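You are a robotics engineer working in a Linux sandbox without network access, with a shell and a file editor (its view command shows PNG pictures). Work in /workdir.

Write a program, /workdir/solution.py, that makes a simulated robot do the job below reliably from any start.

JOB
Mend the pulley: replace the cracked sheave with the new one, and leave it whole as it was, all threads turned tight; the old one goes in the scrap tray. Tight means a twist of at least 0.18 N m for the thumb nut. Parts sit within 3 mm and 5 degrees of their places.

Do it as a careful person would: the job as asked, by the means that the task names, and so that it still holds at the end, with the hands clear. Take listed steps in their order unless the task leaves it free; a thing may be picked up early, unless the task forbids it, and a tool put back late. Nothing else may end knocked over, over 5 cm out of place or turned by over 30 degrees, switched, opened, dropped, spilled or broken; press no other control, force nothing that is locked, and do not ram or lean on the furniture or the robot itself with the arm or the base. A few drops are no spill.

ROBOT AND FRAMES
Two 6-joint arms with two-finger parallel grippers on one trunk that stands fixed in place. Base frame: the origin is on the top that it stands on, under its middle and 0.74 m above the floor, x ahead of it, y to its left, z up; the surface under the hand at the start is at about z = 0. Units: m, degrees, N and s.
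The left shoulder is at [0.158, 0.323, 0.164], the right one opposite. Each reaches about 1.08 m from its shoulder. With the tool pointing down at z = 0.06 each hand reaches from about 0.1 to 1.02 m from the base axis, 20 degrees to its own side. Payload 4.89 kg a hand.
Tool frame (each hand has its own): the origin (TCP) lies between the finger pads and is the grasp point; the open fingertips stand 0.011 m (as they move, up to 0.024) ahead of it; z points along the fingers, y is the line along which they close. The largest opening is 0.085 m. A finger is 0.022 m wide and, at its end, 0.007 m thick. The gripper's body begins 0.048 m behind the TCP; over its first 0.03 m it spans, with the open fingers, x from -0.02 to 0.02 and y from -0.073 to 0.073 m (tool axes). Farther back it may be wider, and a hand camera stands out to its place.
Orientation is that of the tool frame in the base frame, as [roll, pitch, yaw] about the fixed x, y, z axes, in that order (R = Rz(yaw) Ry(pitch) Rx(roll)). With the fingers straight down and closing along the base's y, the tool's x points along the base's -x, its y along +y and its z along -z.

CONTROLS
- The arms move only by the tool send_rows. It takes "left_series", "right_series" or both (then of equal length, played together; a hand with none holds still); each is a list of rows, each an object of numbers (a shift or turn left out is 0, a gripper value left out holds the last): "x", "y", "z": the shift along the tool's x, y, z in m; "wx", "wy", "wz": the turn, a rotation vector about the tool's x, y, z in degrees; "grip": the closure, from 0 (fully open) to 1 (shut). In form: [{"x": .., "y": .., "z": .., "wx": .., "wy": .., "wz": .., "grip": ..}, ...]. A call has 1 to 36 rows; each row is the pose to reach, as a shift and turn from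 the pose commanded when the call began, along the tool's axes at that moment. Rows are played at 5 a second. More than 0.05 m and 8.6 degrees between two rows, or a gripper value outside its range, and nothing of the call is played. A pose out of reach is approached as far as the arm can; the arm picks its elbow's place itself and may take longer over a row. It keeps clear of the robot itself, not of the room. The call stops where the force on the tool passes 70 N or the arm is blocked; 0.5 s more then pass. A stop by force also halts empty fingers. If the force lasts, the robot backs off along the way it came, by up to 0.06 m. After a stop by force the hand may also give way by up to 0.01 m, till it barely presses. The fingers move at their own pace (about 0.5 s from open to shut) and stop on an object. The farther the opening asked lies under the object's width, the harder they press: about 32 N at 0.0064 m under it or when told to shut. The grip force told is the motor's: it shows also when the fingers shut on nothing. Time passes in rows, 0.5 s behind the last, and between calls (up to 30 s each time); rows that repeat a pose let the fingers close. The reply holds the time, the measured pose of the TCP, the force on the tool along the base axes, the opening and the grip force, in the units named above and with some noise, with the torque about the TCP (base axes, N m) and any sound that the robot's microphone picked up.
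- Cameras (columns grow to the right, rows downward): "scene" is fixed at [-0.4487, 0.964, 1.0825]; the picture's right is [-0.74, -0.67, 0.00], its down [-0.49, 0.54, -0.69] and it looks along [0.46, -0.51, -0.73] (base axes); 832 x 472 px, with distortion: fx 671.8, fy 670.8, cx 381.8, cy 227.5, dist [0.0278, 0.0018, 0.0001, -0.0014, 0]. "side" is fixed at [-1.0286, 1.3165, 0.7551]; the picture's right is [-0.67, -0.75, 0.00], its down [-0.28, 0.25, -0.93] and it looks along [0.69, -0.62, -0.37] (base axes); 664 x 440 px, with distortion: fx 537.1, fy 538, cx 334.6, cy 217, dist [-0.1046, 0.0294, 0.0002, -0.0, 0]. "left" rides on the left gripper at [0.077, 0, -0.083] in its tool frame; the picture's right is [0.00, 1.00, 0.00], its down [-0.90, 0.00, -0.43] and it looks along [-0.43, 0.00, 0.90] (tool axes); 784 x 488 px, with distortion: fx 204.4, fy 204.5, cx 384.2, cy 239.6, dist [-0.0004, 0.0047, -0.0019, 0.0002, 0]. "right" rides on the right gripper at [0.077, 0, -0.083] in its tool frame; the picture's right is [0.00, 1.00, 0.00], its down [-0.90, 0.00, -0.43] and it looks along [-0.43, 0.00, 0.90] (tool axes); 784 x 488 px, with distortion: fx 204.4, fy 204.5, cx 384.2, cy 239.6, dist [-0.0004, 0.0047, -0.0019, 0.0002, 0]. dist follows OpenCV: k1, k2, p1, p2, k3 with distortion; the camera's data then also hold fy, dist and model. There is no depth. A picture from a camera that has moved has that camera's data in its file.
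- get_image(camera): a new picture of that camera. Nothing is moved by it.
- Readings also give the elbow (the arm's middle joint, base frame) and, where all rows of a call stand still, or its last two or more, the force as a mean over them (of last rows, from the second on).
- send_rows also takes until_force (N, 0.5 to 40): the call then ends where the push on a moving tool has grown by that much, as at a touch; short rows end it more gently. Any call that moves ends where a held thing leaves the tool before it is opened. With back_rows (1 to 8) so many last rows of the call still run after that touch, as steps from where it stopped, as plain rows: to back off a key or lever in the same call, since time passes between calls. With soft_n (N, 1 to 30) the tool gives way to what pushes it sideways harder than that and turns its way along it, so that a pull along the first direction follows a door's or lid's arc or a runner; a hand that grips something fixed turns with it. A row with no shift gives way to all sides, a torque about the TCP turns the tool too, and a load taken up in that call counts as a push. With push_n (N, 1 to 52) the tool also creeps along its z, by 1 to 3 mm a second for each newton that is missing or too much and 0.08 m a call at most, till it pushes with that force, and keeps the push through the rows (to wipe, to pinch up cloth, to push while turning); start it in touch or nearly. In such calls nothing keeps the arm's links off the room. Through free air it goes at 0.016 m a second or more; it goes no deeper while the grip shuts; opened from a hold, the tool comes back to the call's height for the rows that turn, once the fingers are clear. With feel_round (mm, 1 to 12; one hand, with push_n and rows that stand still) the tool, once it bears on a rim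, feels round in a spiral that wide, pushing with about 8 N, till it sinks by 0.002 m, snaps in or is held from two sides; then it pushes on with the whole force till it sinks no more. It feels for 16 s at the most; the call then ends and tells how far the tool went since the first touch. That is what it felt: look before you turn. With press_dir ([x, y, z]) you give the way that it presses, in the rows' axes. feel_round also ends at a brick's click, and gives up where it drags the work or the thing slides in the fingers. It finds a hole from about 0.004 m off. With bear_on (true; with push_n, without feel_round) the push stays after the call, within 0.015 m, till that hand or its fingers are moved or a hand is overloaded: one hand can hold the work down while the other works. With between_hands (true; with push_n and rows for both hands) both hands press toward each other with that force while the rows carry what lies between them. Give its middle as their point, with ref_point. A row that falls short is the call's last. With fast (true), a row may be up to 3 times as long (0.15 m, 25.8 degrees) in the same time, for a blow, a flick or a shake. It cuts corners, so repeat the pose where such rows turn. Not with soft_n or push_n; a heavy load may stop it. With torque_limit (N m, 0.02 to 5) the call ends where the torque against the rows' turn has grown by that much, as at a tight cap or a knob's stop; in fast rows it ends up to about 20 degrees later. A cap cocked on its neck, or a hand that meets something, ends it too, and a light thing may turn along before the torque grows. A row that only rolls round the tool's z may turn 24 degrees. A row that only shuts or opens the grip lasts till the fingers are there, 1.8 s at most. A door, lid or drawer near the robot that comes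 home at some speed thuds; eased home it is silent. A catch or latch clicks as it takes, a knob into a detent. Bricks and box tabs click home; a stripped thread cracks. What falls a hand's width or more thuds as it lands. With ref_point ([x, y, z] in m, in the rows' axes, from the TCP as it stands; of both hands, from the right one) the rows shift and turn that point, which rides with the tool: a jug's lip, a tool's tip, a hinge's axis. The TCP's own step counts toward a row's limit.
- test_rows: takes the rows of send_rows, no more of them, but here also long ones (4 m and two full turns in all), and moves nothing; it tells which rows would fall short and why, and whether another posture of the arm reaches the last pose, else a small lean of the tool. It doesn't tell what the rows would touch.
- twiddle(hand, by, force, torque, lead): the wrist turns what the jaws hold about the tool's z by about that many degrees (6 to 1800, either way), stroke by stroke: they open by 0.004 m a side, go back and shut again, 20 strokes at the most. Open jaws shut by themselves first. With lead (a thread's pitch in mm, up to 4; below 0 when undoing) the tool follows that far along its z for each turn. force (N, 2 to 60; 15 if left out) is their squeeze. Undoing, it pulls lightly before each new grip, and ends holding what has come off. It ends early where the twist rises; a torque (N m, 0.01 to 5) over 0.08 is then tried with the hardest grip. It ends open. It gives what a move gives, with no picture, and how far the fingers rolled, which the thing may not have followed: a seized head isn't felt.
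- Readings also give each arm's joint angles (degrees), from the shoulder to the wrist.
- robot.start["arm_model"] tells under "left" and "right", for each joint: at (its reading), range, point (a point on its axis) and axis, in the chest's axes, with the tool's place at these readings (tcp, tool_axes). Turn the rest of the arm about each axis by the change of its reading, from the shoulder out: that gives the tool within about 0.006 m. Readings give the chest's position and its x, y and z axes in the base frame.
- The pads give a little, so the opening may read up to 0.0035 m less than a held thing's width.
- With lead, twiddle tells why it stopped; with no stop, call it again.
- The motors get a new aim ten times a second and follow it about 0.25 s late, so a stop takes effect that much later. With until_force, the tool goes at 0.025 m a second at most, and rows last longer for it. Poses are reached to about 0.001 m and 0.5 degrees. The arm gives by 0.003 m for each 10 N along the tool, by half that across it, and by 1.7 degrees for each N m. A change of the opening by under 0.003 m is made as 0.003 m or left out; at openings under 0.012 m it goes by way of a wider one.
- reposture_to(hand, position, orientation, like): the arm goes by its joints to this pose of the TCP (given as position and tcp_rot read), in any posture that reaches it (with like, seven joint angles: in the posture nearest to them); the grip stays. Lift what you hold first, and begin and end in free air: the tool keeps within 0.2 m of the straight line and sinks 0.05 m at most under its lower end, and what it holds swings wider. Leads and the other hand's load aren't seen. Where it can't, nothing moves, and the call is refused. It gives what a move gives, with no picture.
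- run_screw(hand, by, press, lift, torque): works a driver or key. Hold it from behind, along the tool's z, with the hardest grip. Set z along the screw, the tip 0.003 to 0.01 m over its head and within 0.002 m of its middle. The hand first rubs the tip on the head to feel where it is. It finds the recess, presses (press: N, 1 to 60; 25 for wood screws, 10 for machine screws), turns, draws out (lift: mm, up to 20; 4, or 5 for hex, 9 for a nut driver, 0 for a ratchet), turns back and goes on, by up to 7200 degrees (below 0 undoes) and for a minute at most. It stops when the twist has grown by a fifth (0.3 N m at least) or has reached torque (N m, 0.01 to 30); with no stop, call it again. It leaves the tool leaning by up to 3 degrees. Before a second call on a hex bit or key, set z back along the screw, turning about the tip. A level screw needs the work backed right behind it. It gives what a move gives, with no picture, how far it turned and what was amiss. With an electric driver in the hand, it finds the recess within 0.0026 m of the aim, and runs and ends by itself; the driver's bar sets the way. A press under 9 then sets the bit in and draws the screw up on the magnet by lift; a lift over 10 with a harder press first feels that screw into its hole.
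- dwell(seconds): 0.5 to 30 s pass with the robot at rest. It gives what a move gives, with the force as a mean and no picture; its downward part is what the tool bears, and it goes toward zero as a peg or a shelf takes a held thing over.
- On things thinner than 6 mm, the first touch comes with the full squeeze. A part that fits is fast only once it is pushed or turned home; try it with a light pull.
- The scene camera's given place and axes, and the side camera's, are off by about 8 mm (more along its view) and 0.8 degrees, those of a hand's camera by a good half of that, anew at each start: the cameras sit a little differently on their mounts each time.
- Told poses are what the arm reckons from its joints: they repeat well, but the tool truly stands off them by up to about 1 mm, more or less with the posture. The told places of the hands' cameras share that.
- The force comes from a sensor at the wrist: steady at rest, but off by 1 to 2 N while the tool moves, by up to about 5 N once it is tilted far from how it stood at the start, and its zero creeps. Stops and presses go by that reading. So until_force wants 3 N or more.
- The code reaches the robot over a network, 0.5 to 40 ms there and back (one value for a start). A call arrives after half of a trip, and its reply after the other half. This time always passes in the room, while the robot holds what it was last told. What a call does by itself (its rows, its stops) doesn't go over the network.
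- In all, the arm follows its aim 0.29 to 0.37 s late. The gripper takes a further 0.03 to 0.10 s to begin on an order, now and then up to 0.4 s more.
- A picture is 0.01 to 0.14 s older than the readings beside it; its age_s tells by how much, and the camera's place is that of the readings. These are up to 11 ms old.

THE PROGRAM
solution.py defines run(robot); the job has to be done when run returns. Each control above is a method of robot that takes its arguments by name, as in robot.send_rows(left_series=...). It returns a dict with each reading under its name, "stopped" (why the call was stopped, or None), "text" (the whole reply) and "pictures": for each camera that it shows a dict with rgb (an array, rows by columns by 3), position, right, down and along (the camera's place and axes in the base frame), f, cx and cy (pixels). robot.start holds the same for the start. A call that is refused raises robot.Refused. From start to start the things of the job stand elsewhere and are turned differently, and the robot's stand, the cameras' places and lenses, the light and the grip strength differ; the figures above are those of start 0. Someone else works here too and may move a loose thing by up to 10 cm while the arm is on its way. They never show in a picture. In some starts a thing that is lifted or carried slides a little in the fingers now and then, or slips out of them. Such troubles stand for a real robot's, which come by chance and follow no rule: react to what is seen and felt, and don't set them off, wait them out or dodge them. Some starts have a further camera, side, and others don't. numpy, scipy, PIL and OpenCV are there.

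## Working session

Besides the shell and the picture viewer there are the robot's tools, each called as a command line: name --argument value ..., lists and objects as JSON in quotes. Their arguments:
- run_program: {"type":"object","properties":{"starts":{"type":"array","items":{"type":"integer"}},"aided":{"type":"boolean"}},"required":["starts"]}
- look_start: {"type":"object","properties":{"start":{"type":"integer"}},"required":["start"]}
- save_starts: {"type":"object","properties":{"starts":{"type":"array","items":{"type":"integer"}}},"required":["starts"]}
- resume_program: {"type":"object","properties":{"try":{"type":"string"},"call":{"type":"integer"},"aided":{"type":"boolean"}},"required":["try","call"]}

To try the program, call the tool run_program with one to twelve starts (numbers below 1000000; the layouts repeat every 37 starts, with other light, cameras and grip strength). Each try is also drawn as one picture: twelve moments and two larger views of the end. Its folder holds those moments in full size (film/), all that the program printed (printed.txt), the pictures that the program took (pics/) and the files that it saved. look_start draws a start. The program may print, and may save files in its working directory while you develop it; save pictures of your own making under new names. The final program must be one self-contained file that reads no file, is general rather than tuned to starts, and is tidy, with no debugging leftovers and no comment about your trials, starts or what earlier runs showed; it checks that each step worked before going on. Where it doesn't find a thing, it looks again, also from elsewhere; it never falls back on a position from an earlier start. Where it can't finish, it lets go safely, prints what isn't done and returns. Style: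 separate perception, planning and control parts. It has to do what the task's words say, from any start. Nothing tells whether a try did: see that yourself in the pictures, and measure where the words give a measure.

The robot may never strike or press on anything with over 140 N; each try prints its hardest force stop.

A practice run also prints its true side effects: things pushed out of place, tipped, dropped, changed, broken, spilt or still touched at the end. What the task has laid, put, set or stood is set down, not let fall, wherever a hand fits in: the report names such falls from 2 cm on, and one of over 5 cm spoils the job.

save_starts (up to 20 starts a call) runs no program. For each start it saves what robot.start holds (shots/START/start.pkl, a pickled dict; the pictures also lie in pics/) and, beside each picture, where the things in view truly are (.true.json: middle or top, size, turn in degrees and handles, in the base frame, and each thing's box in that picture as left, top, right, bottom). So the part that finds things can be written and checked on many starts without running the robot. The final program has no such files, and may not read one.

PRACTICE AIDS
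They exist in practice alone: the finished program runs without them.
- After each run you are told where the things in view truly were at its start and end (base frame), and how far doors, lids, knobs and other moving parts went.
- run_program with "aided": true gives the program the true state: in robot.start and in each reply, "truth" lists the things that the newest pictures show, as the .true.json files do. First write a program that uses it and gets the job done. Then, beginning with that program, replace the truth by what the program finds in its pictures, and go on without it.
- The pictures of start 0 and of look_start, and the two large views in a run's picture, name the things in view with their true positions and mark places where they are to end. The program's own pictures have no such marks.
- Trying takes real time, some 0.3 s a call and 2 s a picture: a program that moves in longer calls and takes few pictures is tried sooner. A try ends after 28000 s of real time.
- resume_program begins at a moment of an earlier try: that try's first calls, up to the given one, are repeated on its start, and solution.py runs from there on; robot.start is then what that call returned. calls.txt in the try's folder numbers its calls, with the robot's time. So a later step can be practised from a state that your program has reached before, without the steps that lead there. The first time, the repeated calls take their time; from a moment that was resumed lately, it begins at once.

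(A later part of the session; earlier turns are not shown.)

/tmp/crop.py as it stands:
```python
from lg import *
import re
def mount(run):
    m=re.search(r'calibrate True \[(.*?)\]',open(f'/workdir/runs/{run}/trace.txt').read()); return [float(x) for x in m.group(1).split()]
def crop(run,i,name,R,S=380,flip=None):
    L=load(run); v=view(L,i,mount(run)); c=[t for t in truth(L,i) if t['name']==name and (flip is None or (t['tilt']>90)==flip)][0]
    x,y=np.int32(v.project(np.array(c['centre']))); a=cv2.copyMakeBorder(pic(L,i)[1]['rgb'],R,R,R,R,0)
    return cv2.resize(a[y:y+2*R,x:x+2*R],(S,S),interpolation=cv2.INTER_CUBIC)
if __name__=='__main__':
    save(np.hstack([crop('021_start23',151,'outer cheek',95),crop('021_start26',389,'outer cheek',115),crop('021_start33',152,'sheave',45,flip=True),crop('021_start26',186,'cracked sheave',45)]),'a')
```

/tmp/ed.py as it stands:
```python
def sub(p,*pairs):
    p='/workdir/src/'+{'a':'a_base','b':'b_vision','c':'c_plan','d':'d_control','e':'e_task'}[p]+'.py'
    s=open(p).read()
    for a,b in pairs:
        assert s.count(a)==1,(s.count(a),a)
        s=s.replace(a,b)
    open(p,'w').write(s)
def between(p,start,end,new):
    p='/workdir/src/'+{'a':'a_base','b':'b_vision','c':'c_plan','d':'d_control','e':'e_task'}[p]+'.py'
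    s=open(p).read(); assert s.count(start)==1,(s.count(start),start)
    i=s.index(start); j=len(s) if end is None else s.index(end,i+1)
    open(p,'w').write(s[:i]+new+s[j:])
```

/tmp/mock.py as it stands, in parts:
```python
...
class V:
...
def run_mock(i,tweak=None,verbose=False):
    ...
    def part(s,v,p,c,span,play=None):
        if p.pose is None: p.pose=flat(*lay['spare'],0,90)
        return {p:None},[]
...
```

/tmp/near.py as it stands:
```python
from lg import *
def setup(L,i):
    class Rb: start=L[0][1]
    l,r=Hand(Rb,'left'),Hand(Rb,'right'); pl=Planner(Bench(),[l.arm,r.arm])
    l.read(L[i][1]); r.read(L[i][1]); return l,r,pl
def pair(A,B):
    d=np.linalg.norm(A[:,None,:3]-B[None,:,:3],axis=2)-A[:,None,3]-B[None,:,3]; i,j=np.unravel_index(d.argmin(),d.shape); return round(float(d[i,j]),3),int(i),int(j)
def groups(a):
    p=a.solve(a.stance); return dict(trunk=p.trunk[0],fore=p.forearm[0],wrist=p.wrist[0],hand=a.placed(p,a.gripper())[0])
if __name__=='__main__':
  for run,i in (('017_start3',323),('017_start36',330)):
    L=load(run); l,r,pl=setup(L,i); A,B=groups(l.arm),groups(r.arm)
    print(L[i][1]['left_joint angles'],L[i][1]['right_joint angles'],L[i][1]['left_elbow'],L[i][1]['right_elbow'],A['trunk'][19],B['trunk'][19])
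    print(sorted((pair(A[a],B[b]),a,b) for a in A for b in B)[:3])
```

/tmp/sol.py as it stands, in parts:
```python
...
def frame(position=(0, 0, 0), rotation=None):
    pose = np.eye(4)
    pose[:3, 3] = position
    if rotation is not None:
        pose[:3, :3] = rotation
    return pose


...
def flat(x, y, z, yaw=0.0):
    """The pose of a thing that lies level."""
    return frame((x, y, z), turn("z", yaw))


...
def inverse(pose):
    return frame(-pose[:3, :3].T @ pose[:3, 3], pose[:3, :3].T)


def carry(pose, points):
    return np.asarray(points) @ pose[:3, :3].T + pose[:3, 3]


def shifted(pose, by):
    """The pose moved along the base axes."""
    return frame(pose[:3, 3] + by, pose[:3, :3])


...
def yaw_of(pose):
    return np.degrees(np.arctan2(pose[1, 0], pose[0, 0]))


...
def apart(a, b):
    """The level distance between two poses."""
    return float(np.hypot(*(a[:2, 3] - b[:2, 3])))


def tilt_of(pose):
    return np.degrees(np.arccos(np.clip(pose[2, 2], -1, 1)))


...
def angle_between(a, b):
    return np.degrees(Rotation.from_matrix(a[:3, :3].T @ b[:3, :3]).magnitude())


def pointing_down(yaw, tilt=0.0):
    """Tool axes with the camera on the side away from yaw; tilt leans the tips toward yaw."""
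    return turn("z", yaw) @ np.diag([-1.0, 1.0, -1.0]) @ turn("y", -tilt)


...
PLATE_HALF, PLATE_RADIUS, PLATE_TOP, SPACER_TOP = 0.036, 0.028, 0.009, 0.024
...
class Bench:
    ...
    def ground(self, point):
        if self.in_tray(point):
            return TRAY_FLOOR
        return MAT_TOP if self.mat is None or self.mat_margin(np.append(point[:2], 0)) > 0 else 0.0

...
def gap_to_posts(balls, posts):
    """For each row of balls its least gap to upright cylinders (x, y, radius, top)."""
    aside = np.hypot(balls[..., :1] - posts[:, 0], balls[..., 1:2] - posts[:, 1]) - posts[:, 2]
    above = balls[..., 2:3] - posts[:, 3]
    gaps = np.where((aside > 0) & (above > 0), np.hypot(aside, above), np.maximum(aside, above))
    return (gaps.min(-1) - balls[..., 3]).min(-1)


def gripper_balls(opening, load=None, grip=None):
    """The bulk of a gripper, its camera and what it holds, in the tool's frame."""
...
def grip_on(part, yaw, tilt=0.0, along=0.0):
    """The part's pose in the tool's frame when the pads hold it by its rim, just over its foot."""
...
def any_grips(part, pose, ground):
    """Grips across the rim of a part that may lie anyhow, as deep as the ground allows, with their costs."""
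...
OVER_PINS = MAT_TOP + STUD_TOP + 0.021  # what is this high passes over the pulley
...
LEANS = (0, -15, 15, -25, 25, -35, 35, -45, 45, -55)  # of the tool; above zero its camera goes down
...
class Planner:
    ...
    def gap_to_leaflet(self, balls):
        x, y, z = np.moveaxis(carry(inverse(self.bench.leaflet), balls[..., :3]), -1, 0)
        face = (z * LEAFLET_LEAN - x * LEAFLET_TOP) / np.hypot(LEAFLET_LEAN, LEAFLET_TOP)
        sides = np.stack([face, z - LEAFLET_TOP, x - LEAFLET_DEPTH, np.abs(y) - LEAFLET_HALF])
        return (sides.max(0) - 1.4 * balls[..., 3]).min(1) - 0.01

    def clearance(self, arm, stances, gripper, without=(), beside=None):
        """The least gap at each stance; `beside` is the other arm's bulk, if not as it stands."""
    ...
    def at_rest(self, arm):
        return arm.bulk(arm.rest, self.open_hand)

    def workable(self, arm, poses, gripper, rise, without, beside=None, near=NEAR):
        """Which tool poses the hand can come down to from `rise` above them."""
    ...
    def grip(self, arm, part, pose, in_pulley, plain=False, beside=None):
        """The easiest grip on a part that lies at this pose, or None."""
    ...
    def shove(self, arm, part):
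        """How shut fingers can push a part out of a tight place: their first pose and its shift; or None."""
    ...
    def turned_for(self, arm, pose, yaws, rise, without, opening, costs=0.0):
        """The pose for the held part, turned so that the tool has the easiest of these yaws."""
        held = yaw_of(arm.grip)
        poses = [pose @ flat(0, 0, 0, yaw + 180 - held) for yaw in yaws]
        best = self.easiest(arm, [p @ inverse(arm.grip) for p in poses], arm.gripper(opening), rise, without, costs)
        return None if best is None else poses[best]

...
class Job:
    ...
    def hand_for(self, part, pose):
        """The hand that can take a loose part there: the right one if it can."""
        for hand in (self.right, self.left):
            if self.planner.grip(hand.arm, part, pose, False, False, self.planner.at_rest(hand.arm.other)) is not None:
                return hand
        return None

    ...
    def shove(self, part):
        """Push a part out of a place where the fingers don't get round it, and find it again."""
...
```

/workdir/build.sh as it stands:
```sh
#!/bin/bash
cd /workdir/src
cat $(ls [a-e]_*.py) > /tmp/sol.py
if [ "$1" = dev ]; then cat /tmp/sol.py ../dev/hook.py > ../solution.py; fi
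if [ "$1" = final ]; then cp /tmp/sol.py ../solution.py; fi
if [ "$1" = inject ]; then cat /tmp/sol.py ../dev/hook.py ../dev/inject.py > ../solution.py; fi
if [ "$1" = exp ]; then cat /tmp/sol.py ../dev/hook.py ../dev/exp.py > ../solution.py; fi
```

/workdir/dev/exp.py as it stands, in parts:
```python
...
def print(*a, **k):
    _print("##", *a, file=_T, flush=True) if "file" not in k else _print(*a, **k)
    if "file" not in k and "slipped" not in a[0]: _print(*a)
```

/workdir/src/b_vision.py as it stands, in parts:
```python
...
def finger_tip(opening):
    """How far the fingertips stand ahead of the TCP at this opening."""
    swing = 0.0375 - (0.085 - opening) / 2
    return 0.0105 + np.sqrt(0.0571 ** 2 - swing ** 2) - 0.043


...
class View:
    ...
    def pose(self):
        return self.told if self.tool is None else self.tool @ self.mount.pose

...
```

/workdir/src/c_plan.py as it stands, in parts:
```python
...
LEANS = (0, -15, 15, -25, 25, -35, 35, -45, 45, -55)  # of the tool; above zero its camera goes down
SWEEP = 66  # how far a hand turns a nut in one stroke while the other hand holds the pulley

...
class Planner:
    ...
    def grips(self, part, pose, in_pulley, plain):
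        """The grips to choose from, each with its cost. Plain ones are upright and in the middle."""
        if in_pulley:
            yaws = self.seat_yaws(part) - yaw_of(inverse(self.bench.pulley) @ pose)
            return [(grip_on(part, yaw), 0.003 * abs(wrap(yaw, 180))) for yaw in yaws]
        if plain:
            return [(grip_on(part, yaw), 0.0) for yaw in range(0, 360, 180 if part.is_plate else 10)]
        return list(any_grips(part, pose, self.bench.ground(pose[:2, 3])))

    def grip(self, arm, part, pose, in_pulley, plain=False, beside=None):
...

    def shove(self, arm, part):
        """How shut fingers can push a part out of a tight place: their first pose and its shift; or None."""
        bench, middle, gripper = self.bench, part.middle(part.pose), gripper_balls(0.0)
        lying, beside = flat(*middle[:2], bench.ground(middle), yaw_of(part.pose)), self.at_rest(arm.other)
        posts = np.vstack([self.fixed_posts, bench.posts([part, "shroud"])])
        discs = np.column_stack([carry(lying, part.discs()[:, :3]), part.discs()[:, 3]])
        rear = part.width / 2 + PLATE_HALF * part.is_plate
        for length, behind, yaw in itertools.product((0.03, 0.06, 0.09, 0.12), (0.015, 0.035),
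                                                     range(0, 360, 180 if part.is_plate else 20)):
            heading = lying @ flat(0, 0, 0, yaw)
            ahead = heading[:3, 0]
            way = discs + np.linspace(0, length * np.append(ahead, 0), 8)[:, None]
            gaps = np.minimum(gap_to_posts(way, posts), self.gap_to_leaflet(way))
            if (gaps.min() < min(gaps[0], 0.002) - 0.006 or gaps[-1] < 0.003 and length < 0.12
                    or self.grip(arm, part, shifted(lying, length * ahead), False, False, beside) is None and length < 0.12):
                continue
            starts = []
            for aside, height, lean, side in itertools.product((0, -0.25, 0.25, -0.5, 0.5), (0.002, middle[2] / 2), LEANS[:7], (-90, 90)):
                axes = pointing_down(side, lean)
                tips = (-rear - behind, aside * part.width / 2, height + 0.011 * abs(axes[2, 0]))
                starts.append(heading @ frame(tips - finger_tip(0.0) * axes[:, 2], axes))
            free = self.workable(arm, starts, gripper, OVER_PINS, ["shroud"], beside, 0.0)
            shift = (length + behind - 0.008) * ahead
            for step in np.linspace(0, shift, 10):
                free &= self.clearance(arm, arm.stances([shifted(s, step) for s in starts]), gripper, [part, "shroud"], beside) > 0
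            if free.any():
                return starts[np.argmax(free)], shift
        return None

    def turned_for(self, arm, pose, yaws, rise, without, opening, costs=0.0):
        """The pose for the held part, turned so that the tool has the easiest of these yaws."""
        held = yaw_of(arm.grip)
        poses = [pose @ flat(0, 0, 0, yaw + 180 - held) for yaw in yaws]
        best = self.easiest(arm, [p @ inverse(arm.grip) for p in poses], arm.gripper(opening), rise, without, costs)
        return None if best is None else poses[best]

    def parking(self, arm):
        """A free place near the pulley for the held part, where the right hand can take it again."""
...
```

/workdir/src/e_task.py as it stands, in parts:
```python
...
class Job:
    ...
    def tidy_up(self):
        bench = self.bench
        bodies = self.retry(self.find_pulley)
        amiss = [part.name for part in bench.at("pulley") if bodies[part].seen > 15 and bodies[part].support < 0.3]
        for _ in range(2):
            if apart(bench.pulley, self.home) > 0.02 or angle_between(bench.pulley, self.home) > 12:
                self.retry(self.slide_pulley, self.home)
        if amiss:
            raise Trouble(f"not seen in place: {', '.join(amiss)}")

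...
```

```bash
cd /workdir && ./build.sh dev && cd /tmp && cat > gg.py <<'E'
from mock import *
import mock,io
class Stop(Exception): pass
def oldgrips(part,pose,ground):
    for yaw in ((0,180) if part.is_plate else range(0,360,10)):
        for t in (0,-15,15,-25,25,-35,35,-45,45): yield grip_on(part,yaw,t),0.02*abs(t)
new=sol.any_grips
def bring(job,part,place):
    keep=part.pose; out=[]
    for name,f in (('old',oldgrips),('new',new)):
        sol.any_grips=f; res=[]
        for dx,dy in itertools.product((-.007,0,.007),repeat=2):
            p=shifted(keep,(dx,dy,0)); h=job.hand_for(part,p)
            if h is None: res.append('--'); continue
            g=job.planner.grip(h.arm,part,p,False,False,job.planner.at_rest(h.arm.other))
            t=p@inverse(g); res.append('%s%.0f'%(h.name[0],np.degrees(np.arctan2(-t[2,0],-t[2,2]))))
        out.append(name+' '+' '.join(res))
    sol.any_grips=new
    print(cur,np.round(keep[:2,3]-job.left.arm.shoulder[:2],3),' | '.join(out),file=sys.stderr,flush=True); raise Stop
sol.Job.bring=bring
for cur in map(int,sys.argv[1:]):
    try: run_mock(cur)
    except Stop: pass
E
(python gg.py $(seq 0 2 36) 2>g0.txt & python gg.py $(seq 1 2 35) 2>g1.txt; wait); sort -n g0.txt g1.txt
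```

```text
0 [-0.111  0.049] old l35 l-45 l-45 l35 l35 l-45 l45 l35 l-45 | new l-55 l-45 l-45 l35 l-55 l-45 l45 -- l-55
1 [-0.132 -0.143] old r-0 r-0 r-0 r-0 r-0 r-0 r-0 r-0 r-0 | new r-0 r-0 r-0 r-0 r-0 r-0 r-0 r-0 r-0
2 [ 0.019 -0.224] old r-0 r-0 r-0 r-0 r-0 r-0 r-0 r-0 r-0 | new r-0 r-0 r-0 r-0 r-0 r-0 r-0 r-0 r-0
3 [0.188 0.01 ] old r35 r45 r45 r35 r35 r45 r35 r35 r35 | new r35 r45 r45 r35 r35 r45 r35 r35 r35
4 [ 0.165 -0.004] old r35 r45 r45 r35 r35 r45 r35 r35 r35 | new r35 r-55 r45 r35 r35 r45 r35 r35 r35
5 [0.14  0.067] old l25 l25 l25 l25 l25 l25 l25 l25 l25 | new l25 l25 l25 l25 l25 l25 l25 l25 l25
6 [0.158 0.1  ] old l15 l-15 l-15 l-15 l-15 l-15 l-15 l-15 l-15 | new l15 l-15 l-15 l-15 l-15 l-15 l-15 l-15 l-15
7 [0.201 0.008] old r35 r35 r35 r35 r35 r35 r25 r35 r35 | new r35 r35 r35 r35 r35 r35 r25 r35 r35
8 [0.286 0.019] old r-15 r-15 r-15 r-15 r-15 r-15 r-15 r-15 r-15 | new r-15 r-15 r-15 r-15 r-15 r-15 r-15 r-15 r-15
9 [ 0.324 -0.012] old r-0 r-0 r-0 r-0 r-0 r-0 r-0 r-0 r-0 | new r-0 r-0 r-0 r-0 r-0 r-0 r-0 r-0 r-0
10 [0.277 0.003] old r-15 r-15 r-15 r-15 r-15 r-15 r-0 r-0 r-15 | new r-15 r-15 r-15 r-15 r-15 r-15 r-0 r-0 r-15
11 [ 0.254 -0.   ] old r15 r15 r15 r15 r15 r15 r15 r15 r15 | new r15 r15 r15 r15 r15 r15 r15 r15 r15
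12 [ 0.025 -0.144] old r-0 r15 r15 r-0 r15 r15 r-0 r15 r15 | new r-0 r15 r15 r-0 r15 r15 r-0 r15 r15
13 [0.1   0.102] old l25 l25 l25 l25 l25 l25 l25 l25 l25 | new l25 l25 l25 l25 l25 l25 l25 l25 l25
14 [ 0.192 -0.076] old r-15 r-15 r15 r-15 r-15 r-15 r-15 r-15 r-15 | new r-15 r-15 r15 r-15 r-15 r-15 r-15 r-15 r-15
15 [-0.032 -0.189] old r-0 r-0 r-0 r-0 r-0 r-0 r-0 r-0 r-0 | new r-0 r-0 r-0 r-0 r-0 r-0 r-0 r-0 r-0
16 [ 0.116 -0.054] old r25 r35 r35 r25 r35 r35 r25 r25 r35 | new r25 r35 r35 r25 r35 r35 r25 r25 r35
17 [ 0.123 -0.026] old r45 l35 l35 r35 r45 l35 r35 r35 r45 | new r-55 l35 l35 r35 r-55 l35 r35 r35 r-55
18 [-0.025 -0.178] old r-0 r-0 r-0 r-0 r-0 r-0 r-0 r-0 r-0 | new r-0 r-0 r-0 r-0 r-0 r-0 r-0 r-0 r-0
19 [ 0.198 -0.068] old r-15 r-15 r15 r-15 r-15 r-15 r-15 r-15 r-15 | new r-15 r-15 r15 r-15 r-15 r-15 r-15 r-15 r-15
20 [0.316 0.06 ] old r15 r15 r15 r15 r15 r15 r15 r15 r15 | new r15 r15 r15 r15 r15 r15 r15 r15 r15
21 [ 0.205 -0.025] old r15 r25 r25 r15 r15 r25 r15 r15 r25 | new r15 r25 r25 r15 r15 r25 r15 r15 r25
22 [ 0.135 -0.061] old r25 l-35 l-35 r25 l-25 l-25 r15 r25 l-25 | new r25 l-35 l-35 r25 l-25 l-25 r15 r25 l-25
23 [ 0.254 -0.012] old r15 r15 r15 r15 r15 r15 r15 r15 r15 | new r15 r15 r15 r15 r15 r15 r15 r15 r15
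24 [ 0.205 -0.014] old r25 r25 r25 r25 r25 r25 r15 r25 r25 | new r25 r25 r25 r25 r25 r25 r15 r25 r25
25 [0.191 0.085] old l-15 l-15 l-15 l-15 l-15 l-15 l-15 l-15 l-15 | new l-15 l-15 l-15 l-15 l-15 l-15 l-15 l-15 l-15
26 [ 0.247 -0.055] old r-15 r-15 r-15 r-0 r-15 r-15 r-0 r-0 r-15 | new r-15 r-15 r-15 r-0 r-15 r-15 r-0 r-0 r-15
27 [ 0.142 -0.021] old r35 r45 r45 r35 r35 r45 r35 r35 r35 | new r35 r45 r45 r35 r35 r45 r35 r35 r35
28 [-0.051 -0.118] old r15 r15 r25 r15 r15 r25 r15 r25 r25 | new r15 r15 r25 r15 r15 r25 r15 r15 r25
29 [0.191 0.017] old r35 r45 l-15 r35 r45 r45 r35 r35 l-15 | new r35 r45 l-15 r35 r45 r45 r35 r35 r45
30 [-0.136  0.02 ] old l25 l25 l25 l25 l25 l25 l35 l35 l25 | new l25 l-55 l-55 l25 l25 l25 l35 l35 l25
31 [ 0.228 -0.053] old r-15 r-15 r-15 r-15 r-15 r-15 r-15 r-15 r-15 | new r-15 r-15 r-15 r-15 r-15 r-15 r-15 r-15 r-15
32 [0.144 0.03 ] old l25 l25 l25 l25 l25 l25 l25 l25 l25 | new l25 l25 l25 l25 l25 l25 l25 l25 l25
33 [0.246 0.009] old r15 r15 r25 r15 r15 r15 r15 r15 r15 | new r15 r15 r25 r15 r15 r15 r15 r15 r15
34 [ 0.262 -0.028] old r-15 r-15 r-15 r-15 r-15 r-15 r-0 r-0 r-15 | new r-15 r-15 r-15 r-15 r-15 r-15 r-0 r-0 r-15
35 [ 0.096 -0.118] old r-0 r15 r15 r-0 r-0 r15 r-0 r-0 r15 | new r-0 r15 r15 r-0 r-0 r15 r-0 r-0 r15
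36 [ 0.165 -0.003] old l25 l25 l25 l-25 l25 l25 l-25 l-25 l-25 | new l25 l25 l25 l-25 l25 l25 l-25 l-25 l25
```

```bash
cd /tmp && cat > e11.py <<'E'
from ed import *
sub('c',('''        if plain:
            return [(grip_on(part, yaw), 0.0) for yaw in range(0, 360, 180 if part.is_plate else 10)]
        return list(any_grips(part, pose, self.bench.ground(pose[:2, 3])))
''','''        leans = (0,) if plain else LEANS[:-1] if tilt_of(pose) < 1 else ()
        square = [(grip_on(part, yaw, lean), 0.02 * abs(lean) - 0.2)
                  for yaw in range(0, 360, 180 if part.is_plate else 10) for lean in leans]
        return square if plain else [*square, *any_grips(part, pose, self.bench.ground(pose[:2, 3]))]
'''))
between('c','    def shove(self, arm, part):','    def turned_for(','''    def shove(self, arm, part):
        """How shut fingers can push a part out of a tight place: their first pose and its shift; or None."""
        bench, middle, beside = self.bench, part.middle(part.pose), self.at_rest(arm.other)
        lying = flat(*middle[:2], bench.ground(middle), yaw_of(part.pose))
        posts = np.vstack([self.fixed_posts, bench.posts([part, "shroud"])])
        discs = np.column_stack([carry(lying, part.discs()[:, :3]), part.discs()[:, 3]])
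        for length, yaw in itertools.product(SHOVES, range(0, 360, 180 if part.is_plate else 20)):
            heading = lying @ flat(0, 0, 0, yaw)
            shift = length * heading[:3, 0]
            way = discs + np.linspace(0, np.append(shift, 0), 8)[:, None]
            gaps = np.minimum(gap_to_posts(way, posts), self.gap_to_leaflet(way))
            if gaps.min() < min(gaps[0], 0.002) - 0.006:
                continue
            freed = gaps[-1] > 0.003 and self.grip(arm, part, shifted(lying, shift), False, False, beside) is not None
            if (freed or length == SHOVES[-1]) and (plan := self.push(arm, part, heading, length)):
                return plan
        return None

    def push(self, arm, part, heading, length):
        """A free pose of shut fingers behind a part, and their shift that pushes it so far; or None."""
        gripper, beside = gripper_balls(0.0), self.at_rest(arm.other)
        rear, heights = part.width / 2 + PLATE_HALF * part.is_plate, (0.002, part.middle(part.pose)[2] / 2)
        for behind in (0.015, 0.035):
            starts, shift = [], (length + behind - 0.008) * heading[:3, 0]
            for aside, height, lean, side in itertools.product((0, -0.25, 0.25, -0.5, 0.5), heights, LEANS[:7], (-90, 90)):
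                axes = pointing_down(side, lean)
                tips = (-rear - behind, aside * part.width / 2, height + 0.011 * abs(axes[2, 0]))
                starts.append(heading @ frame(tips - finger_tip(0.0) * axes[:, 2], axes))
            free = self.workable(arm, starts, gripper, OVER_PINS, ["shroud"], beside, 0.0)
            for step in np.linspace(0, shift, 10):
                stances = arm.stances([shifted(start, step) for start in starts])
                free &= self.clearance(arm, stances, gripper, [part, "shroud"], beside) > 0
            if free.any():
                return starts[np.argmax(free)], shift
        return None

''')
sub('c',('SWEEP = 66 ','SHOVES = (0.03, 0.06, 0.09, 0.12)  # how far a part may be pushed; the last also if that may not free it\nSWEEP = 66 '))
E
python e11.py && cd /workdir && ./build.sh dev && cd /tmp && sed -i "s/for name,f in (('old',oldgrips),('new',new)):/for name,f in (('new',new),):/" gg.py && python gg.py 0 4 17 30 22 && cat sh.py && timeout 500 python sh.py
```

```text
from near import *
from crop import mount
import re,time
def state(run,j,name='outer cheek',nut=0):
    L=load(run); k=j
    while 'left_position' not in L[k][1]: k-=1
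    l,r,pl=setup(L,k); b=pl.bench; T=truth(L,j); tr=open(f'/workdir/runs/{run}/trace.txt').read()
    m=re.findall(r'room True \[(.*?)\] \[(.*?)\]',tr)[-1]; a,c=([float(x) for x in s.split()] for s in m)
    b.mat,b.leaflet=flat(a[0],a[1],0,a[2]),flat(c[0],c[1],0,c[2]); b.walls=(a[0]+.43,a[1]-.69)
    t=[float(x) for x in re.findall(r'tray True \[(.*?)\]',tr)[-1].split()]; b.tray=flat(t[0],t[1],0,t[2])
    sh=[t for t in T if t['name']=='pulley shell'][0]; b.pulley=flat(*sh['centre'][:2],.003,sh['yaw']+180)@frame((.0205,0,0))
    mp=[t for t in T if t['name']=='middle plate']
    if mp and np.linalg.norm(b.pulley[:2,3]-mp[0]['centre'][:2])>.02: b.pulley=b.pulley@frame((-.041,0,0))
    nuts=list(b.nuts)
    for t in T:
        if t['name']=='thumb nut' and t['centre'][2]<.02: n=nuts.pop(); n.place='loose'; n.pose=flat(*t['centre'][:2],t['foot_top_z'][0])
        if t['name']=='sheave' and t['centre'][2]<.015: b.spare.pose=flat(*t['centre'][:2],t['foot_top_z'][0])
    p=b.layers[3]; p.place='lost'; p.fallen=True; t=[t for t in T if t['name']==name][0]; p.pose=flat(*t['centre'][:2],0,t['yaw'])
    Perception(b).part_anyhow(view(L,j,mount(run)),p,p.pose[:2,3],.1); p.place='loose'
    l.arm.stance=l.arm.rest
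    return l,r,pl,p
CASES=[('022_start29',251),('022_start2',204),('022_start9',280),('022_start35',308),('021_start20',128),('021_start35',119)]
if __name__=='__main__':
  for run,j in CASES:
    l,r,pl,p=state(run,j); rel=inverse(pl.bench.pulley)@p.pose
    print(run,'rel',np.round(p.middle(rel)*1e3),'yaw',round(wrap(yaw_of(rel),180)),'tilt',round(tilt_of(p.pose)),'pitch',round(np.degrees(np.arcsin(p.pose[2,0]))),'h',np.round(p.heights(p.pose),3), (lambda s:s and (np.round(carry(inverse(pl.bench.pulley)@s[0],finger_tip(0)*UP)*1e3),round(180-tilt_of(s[0])),np.round(np.linalg.norm(s[1]),3)))(pl.shove(r.arm,p)))
022_start29 rel [14. 38. 27.] yaw -7 tilt 65 pitch 0 h [0.003 0.058] (array([113.,  34.,   2.]), 0, np.float64(0.147))
022_start2 rel [10. 37. 27.] yaw 1 tilt 70 pitch 0 h [0.002 0.058] (array([89., 52., 20.]), 25, np.float64(0.127))
022_start9 rel [ 18. -61.  20.] yaw 20 tilt 38 pitch 0 h [0.002 0.044] (array([-56., -87.,  16.]), 25, np.float64(0.127))
022_start35 rel [-16. -46.  30.] yaw -3 tilt 43 pitch 13 h [0.003 0.064] (array([-95., -55.,  23.]), 35, np.float64(0.127))
021_start20 rel [40. 39. 27.] yaw 0 tilt 68 pitch 0 h [0.002 0.058] (array([120.,  53.,  20.]), 25, np.float64(0.127))
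021_start35 rel [16. 41.  1.] yaw -9 tilt 0 pitch 0 h [0.    0.009] (array([94., 29.,  7.]), 25, np.float64(0.127))0 [-0.111  0.049] new l-55 l-45 l-45 l35 l-55 l-45 l45 l35 l-45
4 [ 0.165 -0.004] new r35 r-55 r45 r35 r35 r45 r35 r35 r35
17 [ 0.123 -0.026] new r-55 l35 l35 r35 r-55 l35 r35 r35 r-55
30 [-0.136  0.02 ] new l25 l25 l25 l25 l25 l25 l35 l35 l25
22 [ 0.135 -0.061] new r25 l-35 l-35 r25 l-25 l-25 r15 r25 l-25
```

```bash
cd /workdir && cat dev/exp.py dev/inject.py dev/hook.py; cat src/d_control.py
```

```text
# ---- dev experiment: throw parts down and recover them ----
import random as _random
_R = _random.Random(int(abs(time.time()) * 1000) % 100000)
def _true(part):
    c = [t for t in _TRUTH[0] if t["name"] == _TN.get(part.shape, part.shape)]
    return min(c, key=lambda t: np.linalg.norm(np.array(t["centre"][:2]) - part.pose[:2, 3])) if c else {}
def _throw(job, part):
    hand, b = job.right, job.bench
    job.take(part)
    for _ in range(300):
        if part.shape == "nut":
            where = b.pulley @ flat(_R.uniform(-.1, .1), _R.choice((-1, 1)) * _R.uniform(.045, .1), 0, _R.uniform(0, 360))
            pose = at_height(where, _R.uniform(.04, .09)) @ part.upset(hand.arm.grip[1, :3], _R.choice((-55, 55)))
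        elif part.is_plate:
            pose = at_height(b.pulley @ flat(_R.uniform(-.03, .03), _R.choice((-1, 1)) * _R.uniform(.029, .045), 0, _R.uniform(-12, 12) + _R.choice((0, 180))), .095)
        else:
            pose = at_height(b.pulley @ flat(_R.uniform(-.07, .07), _R.choice((-1, 1)) * _R.uniform(.027, .04), 0, _R.uniform(0, 360)), .095)
        tool = pose @ inverse(hand.arm.grip); st = hand.arm.stances(tool)
        if job.planner.clearance(hand.arm, st, hand.arm.gripper(wide_for(part)))[0] > ROOM: break
    job.travel(hand, st[0])
    hand.send(np.zeros((1, 6)), wide_for(part))
def _exp(robot):
    job = Job(robot); b = job.bench
    _take, _shove, log = job.take, job.shove, []
    def take(part):
        _take(part); log.append("take(%d/%d)" % (tilt_of(part.pose), _true(part).get("tilt", -1)))
    def shove(part):
        log.append("shove(%d/%d)" % (tilt_of(part.pose), _true(part).get("tilt", -1))); _shove(part)
    job.take, job.shove = take, shove
    def trial(part):
        try:
            job.retry(_throw, job, part, tries=1)
        except Trouble: pass
        log.clear(); n = _N[0]
        try:
            job.bring(part, "loose"); ok = "ok"
        except Trouble as t: ok = "FAIL " + str(t)
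        t = _true(part)
        _print(n, part.name[:9], *log, ok, "tilt", t.get("tilt"))
        return ok == "ok"
    job.survey(); job.retry(job.make_room)
    job.bring(b.nuts[0], "loose")
    all(trial(b.nuts[0]) for _ in range(_NUT))
    job.bring(b.nuts[1], "loose"); job.bring(b.layers[3], "loose")
    all(trial(b.layers[3]) for _ in range(_CHEEK)) and all(trial(b.spare) for _ in range(_SHEAVE))
    job.leave()
_run = _exp; _NUT, _CHEEK, _SHEAVE = 5, 3, 2
_p0 = print
def print(*a, **k):
    _print("##", *a, file=_T, flush=True) if "file" not in k else _print(*a, **k)
    if "file" not in k and "slipped" not in a[0]: _print(*a)


# ---- dev fault injection: let go of a carried part now and then (not in the final file) ----
import random as _random
_R = _random.Random(int(abs(time.time()) * 1000) % 100000); _DROP = {"rows": None, "job": None, "count": {}}
_take = Job.take
def _take2(self, part):
    n = _DROP["count"].get(part.name, 0)
    _DROP.update(job=self, rows=_R.randint(4, 13) if _R.random() < _P and n < 3 else None)
    _take(self, part)
Job.take = _take2
_getattr = _Robot.__getattr__
def _getattr2(s, name):
    f = _getattr(s, name)
    if name != "send_rows": return f
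    def call(**k):
        h = "left" if "left_series" in k else "right"
        arm = _DROP["job"] and getattr(_DROP["job"], h).arm
        if not arm or arm.load is None or _DROP["rows"] is None: return f(**k)
        if "until_force" in k:
            _DROP["rows"] = None; return f(**k)
        rows = k[h + "_series"]
        if _DROP["rows"] > len(rows):
            _DROP["rows"] -= len(rows); return f(**k)
        rows = rows[:_DROP["rows"]]; rows[-1]["grip"] = 1 - (arm.load.width + 0.012) / 0.085
        k[h + "_series"] = rows; _DROP["rows"] = None
        _DROP["count"][arm.load.name] = _DROP["count"].get(arm.load.name, 0) + 1
        rep = dict(f(**k)); rep["stopped"] = "injected"
        return rep
    return call
_Robot.__getattr__ = _getattr2
_P = 0.45


# ---- dev tracing (not in the final file) ----
import pickle, sys, traceback, inspect, time
_T = open("trace.txt", "w"); _LOG = []; _TRUTH = [[]]; _N = [0]
np.set_printoptions(precision=4, suppress=True, linewidth=220)
def _tr(*a): print(*a, file=_T, flush=True)
def _where():
    names = [f.function for f in inspect.stack(0) if f.function not in ("_where", "_call", "call", "send", "play", "retry", "_w", "run", "_run", "<module>", "advance", "bring", "<genexpr>")]
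    return "<".join(names[:4])
class _Robot:
    def __init__(s, r): s.r, s.start, s.Refused = r, r.start, r.Refused; _LOG.append(("start", r.start))
    def __getattr__(s, name):
        def call(**k):
            rep = getattr(s.r, name)(**k); _N[0] += 1
            keep = dict(rep)
            if rep.get("pictures"):
                keep["pictures"] = {c: {**p, "rgb": cv2.imencode(".png", np.asarray(p["rgb"]))[1]} for c, p in rep["pictures"].items()}
            _LOG.append((name, keep))
            if "truth" in rep and name == "get_image":
                t = rep["truth"]; _TRUTH[0] = t["things"] if isinstance(t, dict) else t
            if name == "send_rows":
                h = "left" if "left_series" in k else "right"
                snd = [l for l in rep["text"].split("\n") if "sound" in l or "hear" in l or "short" in l]
                _tr(_N[0], h[0], _where(), len(k[h + "_series"]), "t%.0f" % rep["time_s"], rep[h + "_position"], "q7", rep[h + "_joint angles"][6], "F", rep.get(h + "_mean force", rep[h + "_contact_force"]), "Tz", rep[h + "_ft_torque"][2], "op", rep[h + "_opening"], "STOP " + rep["stopped"][:90] if rep["stopped"] else "", snd or "")
            else: _tr(_N[0], "PIC", k.get("camera"), _where())
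            return rep
        return call
_TN = {"shell": "pulley shell", "cheek": "outer cheek", "nut": "thumb nut"}
def _err(b):
    p = b.pose @ frame((0.0205, 0, 0)) if b.shape == "shell" else b.pose
    c = [t for t in _TRUTH[0] if t["name"] == _TN.get(b.shape, b.shape)]
    s = "%s %.2f/%d" % (b.shape[:5], b.support, b.seen)
    if not c: return s
    t = min(c, key=lambda t: np.linalg.norm(np.array(t["centre"]) - p[:3, 3]))
    e = (p[:3, 3] - (t["centre"][0], t["centre"][1], t["foot_top_z"][0] if b.shape != "shell" else t["centre"][2] - .0345)) * 1000
    return s + " e(%.1f %.1f %.1f" % tuple(e) + (" %.1f" % wrap(yaw_of(p) - t["yaw"] - 180) if b.shape in PLATES else "") + (" tilt%d" % t["tilt"] if t["tilt"] else "") + ")"
def _wrap(name):
    f = getattr(Perception, name)
    def _w(self, *a, **k):
        r = f(self, *a, **k)
        if name in ("pulley", "part"): _tr("   ", name, r and [np.round([*b.pose[:3, 3], yaw_of(b.pose)], 4) for b in r[0].values()][0], r and "; ".join(_err(b) for b in r[0].values()))
        elif name == "part_anyhow":
            p = a[1]; c = [t for t in _TRUTH[0] if t["name"] == _TN.get(p.shape, p.shape)]
            m = carry(p.pose, (0, 0, p.height / 2)); t = min(c, key=lambda t: np.linalg.norm(np.array(t["centre"]) - m)) if c else None
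            if not r or p.askew or (t and t["tilt"]): _tr("    ANYHOW", p.name, r, p.askew, np.round(m, 3), "tilt %.0f" % tilt_of(p.pose), "| true", [(t["centre"], t["tilt"]) for t in (c if not r else [t]) if t])
        elif name == "in_hand": _tr("    in_hand", _err(r), np.round(r.offset * [1e3, 1e3, 1e3, 57.3, 57.3, 57.3], 1))
        elif name == "calibrate": _tr("    calibrate", r, np.round(a[0][0][0].mount.offset * [1e3, 1e3, 1e3, 57.3, 57.3, 57.3], 2))
        elif name == "sightings" and len(a) < 5: _tr("    sightings", a[1].name, [tuple(round(float(x), 3) for x in s) for s in r[:3]])
        elif name == "room": _tr("    room", r, *[np.round([*p[:2, 3], yaw_of(p)], 3) for p in (self.bench.mat, self.bench.leaflet) if p is not None])
        elif name == "tray": _tr("    tray", r, r and np.round([*self.bench.tray[:2, 3], yaw_of(self.bench.tray)], 3))
        return r
    setattr(Perception, name, _w)
for _n in ("part_anyhow", "pulley", "part", "in_hand", "calibrate", "sightings", "room", "tray"): _wrap(_n)
_print, _run = print, run
def print(*a, **k):
    if "file" not in k: _print("##", *a, file=_T, flush=True)
    _print(*a, **k)
def run(robot):
    try: _run(_Robot(robot))
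    except Exception: _print(traceback.format_exc()[-900:]); _tr(traceback.format_exc())
    finally: pickle.dump(_LOG, open("log.pkl", "wb"))


# ======================================================================================
# Control
# ======================================================================================

class Mishap(Trouble):
    """Something went wrong that another look and another try may put right."""


class NoWay(Mishap):
    """No free way was found; nothing has moved."""


class InTheWay(Mishap):
    """A hand has met something near a pose that wasn't known to be there."""

    def __init__(self, text, hand, pose):
        super().__init__(text)
        self.hand, self.pose = hand, pose


def ladder(*stretches):
    """Depths that go down by stretches, each given as its length and its longest step."""
    depths = [0.0]
    for length, step in stretches:
        if length > 0:
            depths += list(depths[-1] + np.linspace(0, length, int(np.ceil(length / step)) + 1)[1:])
    return depths[1:]


class Hand:
    """Moves one arm, and keeps its model up to date with the readings."""

    def __init__(self, robot, name):
        self.robot, self.name, self.arm = robot, name, Arm(name, robot.start)
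        self.mount = Body("camera", CAMERA_MOUNT, (0.004, 0.004, 0.004, 0.5, 0.5, 0.5))
        self.calibrated = False
        self.read(robot.start)
        self.aim, self.came_from = self.pose, None

    def read(self, reply):
        own = {key[len(self.name) + 1:]: value for key, value in reply.items() if key.startswith(self.name)}
        self.pose = frame(own["position"], Rotation.from_euler("xyz", own["tcp_rot"], degrees=True).as_matrix())
        self.force, self.torque = np.array(own.get("mean force", own["contact_force"])), np.array(own["ft_torque"])
        self.arm.stance = self.arm.stances(self.pose)[0]
        self.arm.opening = float(np.clip(own["opening"], 0, 0.085))

    def look(self):
        picture = self.robot.get_image(camera=self.name)["pictures"][self.name]
        return View(picture, self.pose, self.mount, self.arm.opening)

    def send(self, rows, opening=None, **options):
        """Play rows of shift and turn in degrees; True if the call was stopped."""
        series = [dict(zip(("x", "y", "z", "wx", "wy", "wz"), map(float, row))) for row in rows]
        if opening is not None:
            series[0]["grip"] = float(np.clip(1 - opening / 0.085, 0, 1))
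        try:
            reply = self.robot.send_rows(**{f"{self.name}_series": series}, **options)
        except self.robot.Refused as refusal:
            raise Mishap(f"a move of the {self.name} hand was refused: {refusal}") from refusal
        self.read(reply)
        # The commanded pose isn't told; it is reckoned, and drawn toward the measured one.
        lag = inverse(self.pose) @ self.aim @ twist(np.append(rows[-1][:3], np.radians(rows[-1][3:])))
        short = any("out of reach" in key for key in reply)
        kept = 0.0 if short or reply["stopped"] else 0.65
        self.aim = self.pose @ twist(kept * np.append(lag[:3, 3], Rotation.from_matrix(lag[:3, :3]).as_rotvec()))
        if self.arm.load is not None and not self.spans(self.arm.load):
            raise Mishap(f"the {self.arm.load.name} slipped from the fingers")
        if short:
            self.arm.caution = min(self.arm.caution + 0.007, 0.021)
            raise Mishap(f"the {self.name} hand fell short")
        return bool(reply["stopped"])

    def play(self, poses, opening=None, **options):
        """Go through these poses in one call; True if it was stopped."""
        changes = [inverse(self.aim) @ pose for pose in poses]
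        rows = [np.append(c[:3, 3], Rotation.from_matrix(c[:3, :3]).as_rotvec(degrees=True)) for c in changes]
        return self.send(rows, opening, **options)

    def go(self, stance, opening=None, pace=0.04, **options):
        """Go straight to a stance through free air."""
        self.came_from = self.arm.stances(self.aim)[0]
        poses = self.arm.solve(self.arm.steps(self.came_from, stance, pace, 7.5)).tool
        for batch in np.array_split(poses, len(poses) // 22 + 1):
            if self.play(batch, opening, **options) or np.linalg.norm(self.pose[:3, 3] - batch[-1][:3, 3]) > 0.008:
                raise InTheWay(f"the {self.name} hand was stopped on its way", self, self.pose)
        self.came_from = None

    def retreat(self):
        """Go back some of the way, if the last one wasn't gone to its end."""
        if self.came_from is not None:
            here = self.arm.stance
            self.go(here + min(1.0, 0.06 / (effort(here, self.came_from) + 1e-6)) * (self.came_from - here))

    def slide(self, pose, pace=0.02, **options):
        self.go(self.arm.stances(pose)[0], None, pace, **options)

    def rise(self, by, pace=0.015):
        if by > 0:
            self.slide(shifted(self.aim, by * UP), pace)

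    def lower(self, depths, force):
        """Go down through these depths till something is touched; True if so."""
        return self.play([shifted(self.aim, -depth * UP) for depth in depths], until_force=force)

    def wait(self):
        """Stand still, for a steady reading of the force."""
        self.send(np.zeros((3, 6)))

    def spans(self, part):
        return -0.0045 < self.arm.opening - part.width < 0.003

    def shut_on(self, part):
        """Shut the fingers; True if they stop at the part's width."""
        self.send(np.zeros((1, 6)), 0.0)
        return self.spans(part)

    def open_to(self, opening):
        self.arm.load = self.arm.grip = None
        self.send(np.zeros((1, 6)), opening)

    def roll_to(self, roll, pitch=0.0, step=23.5, **options):
        """Roll the last joint to an angle; gives the clockwise turn made.

        On a thread the hand follows its pitch and bears down, so that the work doesn't turn along.
        """
        before = self.arm.stance[5]
        degrees = self.arm.side * (roll - before)
        shares = np.linspace(0, 1, int(abs(degrees) / step) + 2)
        rows = np.outer(shares, (0, 0, pitch * degrees / 360, 0, 0, degrees))
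        self.send(np.vstack([rows + (0, 0, 0.0018, 0, 0, 0), rows[-1]]) if pitch else rows[1:], **options)
        return self.arm.side * (self.arm.stance[5] - before)

    def is_anchored(self):
        """Whether what the fingers hold resists a light pull upward."""
        self.wait()
        before = self.force[2]
        self.play([shifted(self.aim, 0.002 * UP)] * 4)
        anchored = self.force[2] - before < -1.8
        if anchored:
            self.play([shifted(self.aim, -0.002 * UP)])
        return anchored

    def swing(self, centre, degrees):
        """Turn the tool about the upright through a point."""
        angles = np.linspace(0, degrees, int(abs(degrees) / 6) + 2)[1:]
        if self.play([swung(self.aim, centre, angle) for angle in (*angles, degrees)]):
            raise Mishap(f"the {self.name} hand was stopped in its turn")

    def twist_about(self, centre):
        """The torque on the tool about the upright through a point."""
        return self.torque[2] + np.cross(self.pose[:3, 3] - centre, self.force)[2]
```

run_program --starts '[0,17,30,4]' --aided true

```text
start 0: the program ran to its end; ended at 907 s after 468 calls; force stops 0; side effects: none; picture: runs/023_start0/film.png
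truly, at the start (base frame, m): pulley shell middle [0.12, 0.159, 0.037], turned -55.0 degrees; sheave middle [-0.051, 0.469, 0.007], turned 10.0 degrees; middle plate middle [0.132, 0.142, 0.039], turned -55.0 degrees; outer cheek middle [0.132, 0.142, 0.055], turned -55.0 degrees; thumb nut middle [0.105, 0.18, 0.066], turned -55.0 degrees; thumb nut middle [0.159, 0.105, 0.066], turned -55.0 degrees; scrap top [0.117, -0.14, 0.004], turned -90.0 degrees; leaflet middle [0.396, 0.212, 0.133], turned -89.0 degrees
truly, at the end (base frame, m): pulley shell middle [0.114, 0.16, 0.037], turned -52.0 degrees; sheave middle [0.127, 0.144, 0.019], turned -162.0 degrees; middle plate middle [0.126, 0.144, 0.039], turned -52.0 degrees; sheave middle [0.127, 0.144, 0.043], turned -40.0 degrees; outer cheek middle [0.127, 0.144, 0.055], turned -51.0 degrees; thumb nut middle [0.098, 0.18, 0.066], turned 93.0 degrees; thumb nut middle [0.155, 0.108, 0.066], turned -14.0 degrees; cracked sheave middle [0.116, -0.125, 0.011], turned -60.0 degrees; scrap top [0.117, -0.14, 0.004], turned -90.0 degrees; scrap tray middle [0.117, -0.14, 0.015], turned -90.0 degrees
The first thumb nut is tight: 0.29 N m.
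The second thumb nut is tight: 0.30 N m.
The pulley is mended.

start 17: the program ran to its end; ended at 747 s after 432 calls; force stops 0; side effects: none; picture: runs/023_start17/film.png
truly, at the start (base frame, m): pulley shell middle [0.274, 0.181, 0.037], turned -54.0 degrees; sheave middle [0.183, 0.394, 0.007], turned 132.0 degrees; middle plate middle [0.286, 0.164, 0.039], turned -54.0 degrees; sheave middle [0.286, 0.164, 0.043], turned -54.0 degrees; outer cheek middle [0.286, 0.164, 0.055], turned -54.0 degrees; thumb nut middle [0.259, 0.201, 0.066], turned -54.0 degrees; thumb nut middle [0.313, 0.127, 0.066], turned -54.0 degrees; cracked sheave middle [0.286, 0.164, 0.019], turned -54.0 degrees; scrap top [0.267, -0.19, 0.004], turned -90.0 degrees; leaflet middle [0.546, 0.041, 0.133], turned -94.0 degrees; scrap tray middle [0.267, -0.19, 0.015], turned -90.0 degrees
truly, at the end (base frame, m): pulley shell middle [0.273, 0.187, 0.037], turned -53.0 degrees; sheave middle [0.286, 0.171, 0.019], turned 139.0 degrees; middle plate middle [0.286, 0.171, 0.039], turned -53.0 degrees; sheave middle [0.286, 0.171, 0.043], turned -52.0 degrees; outer cheek middle [0.286, 0.171, 0.055], turned -53.0 degrees; thumb nut middle [0.258, 0.207, 0.066], turned 87.0 degrees; thumb nut middle [0.313, 0.134, 0.066], turned -14.0 degrees; cracked sheave middle [0.265, -0.188, 0.011], turned -90.0 degrees; scrap top [0.267, -0.19, 0.004], turned -90.0 degrees; scrap tray middle [0.267, -0.19, 0.015], turned -90.0 degrees; leaflet middle [0.546, 0.041, 0.133], turned -94.0 degrees
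The first thumb nut is tight: 0.27 N m.
The second thumb nut is tight: 0.35 N m.
The pulley is mended.

start 30: the program ran to its end; ended at 908 s after 472 calls; force stops 0; side effects: none; picture: runs/023_start30/film.png
truly, at the start (base frame, m): pulley shell middle [0.143, 0.17, 0.037], turned -77.0 degrees; sheave middle [-0.076, 0.44, 0.007], turned 96.0 degrees; middle plate middle [0.148, 0.15, 0.039], turned -77.0 degrees; sheave middle [0.148, 0.15, 0.043], turned -77.0 degrees; outer cheek middle [0.148, 0.15, 0.055], turned -77.0 degrees; thumb nut middle [0.137, 0.194, 0.066], turned -77.0 degrees; thumb nut middle [0.158, 0.105, 0.066], turned -77.0 degrees; cracked sheave middle [0.148, 0.15, 0.019], turned -77.0 degrees; scrap top [0.117, -0.14, 0.004], turned -90.0 degrees; leaflet middle [0.384, 0.123, 0.133], turned -87.0 degrees; scrap tray middle [0.117, -0.14, 0.015], turned -90.0 degrees
truly, at the end (base frame, m): pulley shell middle [0.143, 0.17, 0.037], turned -78.0 degrees; sheave middle [0.147, 0.15, 0.019], turned 170.0 degrees; middle plate middle [0.148, 0.15, 0.039], turned -78.0 degrees; sheave middle [0.148, 0.15, 0.043], turned -88.0 degrees; outer cheek middle [0.148, 0.149, 0.055], turned -77.0 degrees; thumb nut middle [0.138, 0.195, 0.066], turned 53.0 degrees; thumb nut middle [0.157, 0.105, 0.066], turned -85.0 degrees; cracked sheave middle [0.117, -0.118, 0.011], turned -88.0 degrees; scrap top [0.117, -0.14, 0.004], turned -90.0 degrees; scrap tray middle [0.117, -0.14, 0.015], turned -90.0 degrees; leaflet middle [0.384, 0.123, 0.133], turned -87.0 degrees
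The first thumb nut is tight: 0.29 N m.
The second thumb nut is tight: 0.27 N m.
The pulley is mended.

start 4: the program ran to its end; ended at 843 s after 450 calls; force stops 0; side effects: none; picture: runs/023_start4/film.png
truly, at the start (base frame, m): pulley shell middle [0.319, 0.17, 0.037], turned -98.0 degrees; sheave middle [0.225, 0.416, 0.007], turned -162.0 degrees; middle plate middle [0.316, 0.15, 0.039], turned -98.0 degrees; sheave middle [0.316, 0.15, 0.043], turned -98.0 degrees; outer cheek middle [0.316, 0.15, 0.055], turned -98.0 degrees; thumb nut middle [0.323, 0.195, 0.066], turned -98.0 degrees; thumb nut middle [0.31, 0.104, 0.066], turned -98.0 degrees; cracked sheave middle [0.316, 0.15, 0.019], turned -98.0 degrees; scrap top [0.317, -0.14, 0.004], turned -90.0 degrees; leaflet middle [0.577, 0.201, 0.133], turned -90.0 degrees; scrap tray middle [0.317, -0.14, 0.015], turned -90.0 degrees
truly, at the end (base frame, m): pulley shell middle [0.319, 0.17, 0.037], turned -98.0 degrees; sheave middle [0.316, 0.15, 0.019], turned 89.0 degrees; middle plate middle [0.316, 0.15, 0.039], turned -98.0 degrees; outer cheek middle [0.316, 0.149, 0.055], turned -99.0 degrees; thumb nut middle [0.322, 0.195, 0.066], turned 17.0 degrees; thumb nut middle [0.309, 0.104, 0.066], turned -162.0 degrees; cracked sheave middle [0.316, -0.141, 0.011], turned 68.0 degrees; scrap top [0.317, -0.14, 0.004], turned -90.0 degrees; scrap tray middle [0.317, -0.14, 0.015], turned -90.0 degrees
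The first thumb nut is tight: 0.26 N m.
The second thumb nut is tight: 0.30 N m.
The pulley is mended.
```

```bash
cd /tmp && cat > e12.py <<'E'
from ed import *
sub('e',("if apart(bench.pulley, self.home) > 0.02 or angle_between(bench.pulley, self.home) > 12:",
 "if apart(bench.pulley, self.home) > 0.003 or angle_between(bench.pulley, self.home) > 3:"))
E
python e12.py; cd /workdir && sed -i 's/_NUT, _CHEEK, _SHEAVE = 5, 3, 2/_NUT, _CHEEK, _SHEAVE = 0, 4, 2/' dev/exp.py && ./build.sh exp; cat /tmp/tr.sh /tmp/tail.sh; cat /tmp/lg.py
```

```text
#!/bin/bash
# tr.sh run from to
awk -v a=$2 -v b=$3 '{ if ($1 ~ /^[0-9]+$/) n=$1; if (n>=a && n<=b) print }' /workdir/runs/$1/trace.txt | sed -E 's/STOP stopped in row ([0-9]+) \([a-z ]+\): the force on the tool changed.*/STOP\1f/; s/<(put_together|take_apart|_run_code|_run_module_as_main)//g; s/, /,/g' | cut -c1-${4:-150}
#!/bin/bash
# tail.sh run n : lines from the last slip on
f=/workdir/runs/$1/trace.txt
n=$(grep -n "slipped" $f | tail -${3:-1} | head -1 | cut -d: -f1)
tail -n +$((n-1)) $f | head -${2:-14} | sed -E 's/ q7 [-0-9.]+//; s/ Tz [-0-9.]+//; s/STOP stopped in row ([0-9]+) \([a-z ]+\): the force on the tool changed.*/STOP\1f/; s/<(put_together|take_apart|_run_code|_run_module_as_main|_take2)//g; s/, /,/g; s/  +/ /g' | cut -c1-${4:-190}
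import pickle,sys,cv2,numpy as np
sys.path.insert(0,'/tmp')
from sol import *
np.set_printoptions(precision=4,suppress=True,linewidth=200)
def load(run): return pickle.load(open(f'/workdir/runs/{run}/log.pkl','rb'))
def pic(L,i):
    c,p=next(iter(L[i][1]['pictures'].items())); return c,{**p,'rgb':cv2.imdecode(p['rgb'],1)}
def view(L,i,mount=(0,)*6):
    c,p=pic(L,i); r=L[i][1]
    if c in('scene','side'): return View(p)
    m=Body("camera", CAMERA_MOUNT, (0.004, 0.004, 0.004, 0.5, 0.5, 0.5)); m.offset=np.array(mount)/[1e3,1e3,1e3,57.3,57.3,57.3]
    j=i
    while c+'_position' not in L[j][1]: j-=1
    r=L[j][1]
    return View(p,frame(r[c+'_position'],Rotation.from_euler('xyz',r[c+'_tcp_rot'],degrees=True).as_matrix()),m,r[c+'_opening'])
def truth(L,i):
    t=L[i][1]['truth']; return t['things'] if isinstance(t,dict) else t
def save(img,name): cv2.imwrite(f'/tmp/v/{name}.png',np.uint8(np.clip(img,0,255))[...,::-1])
```

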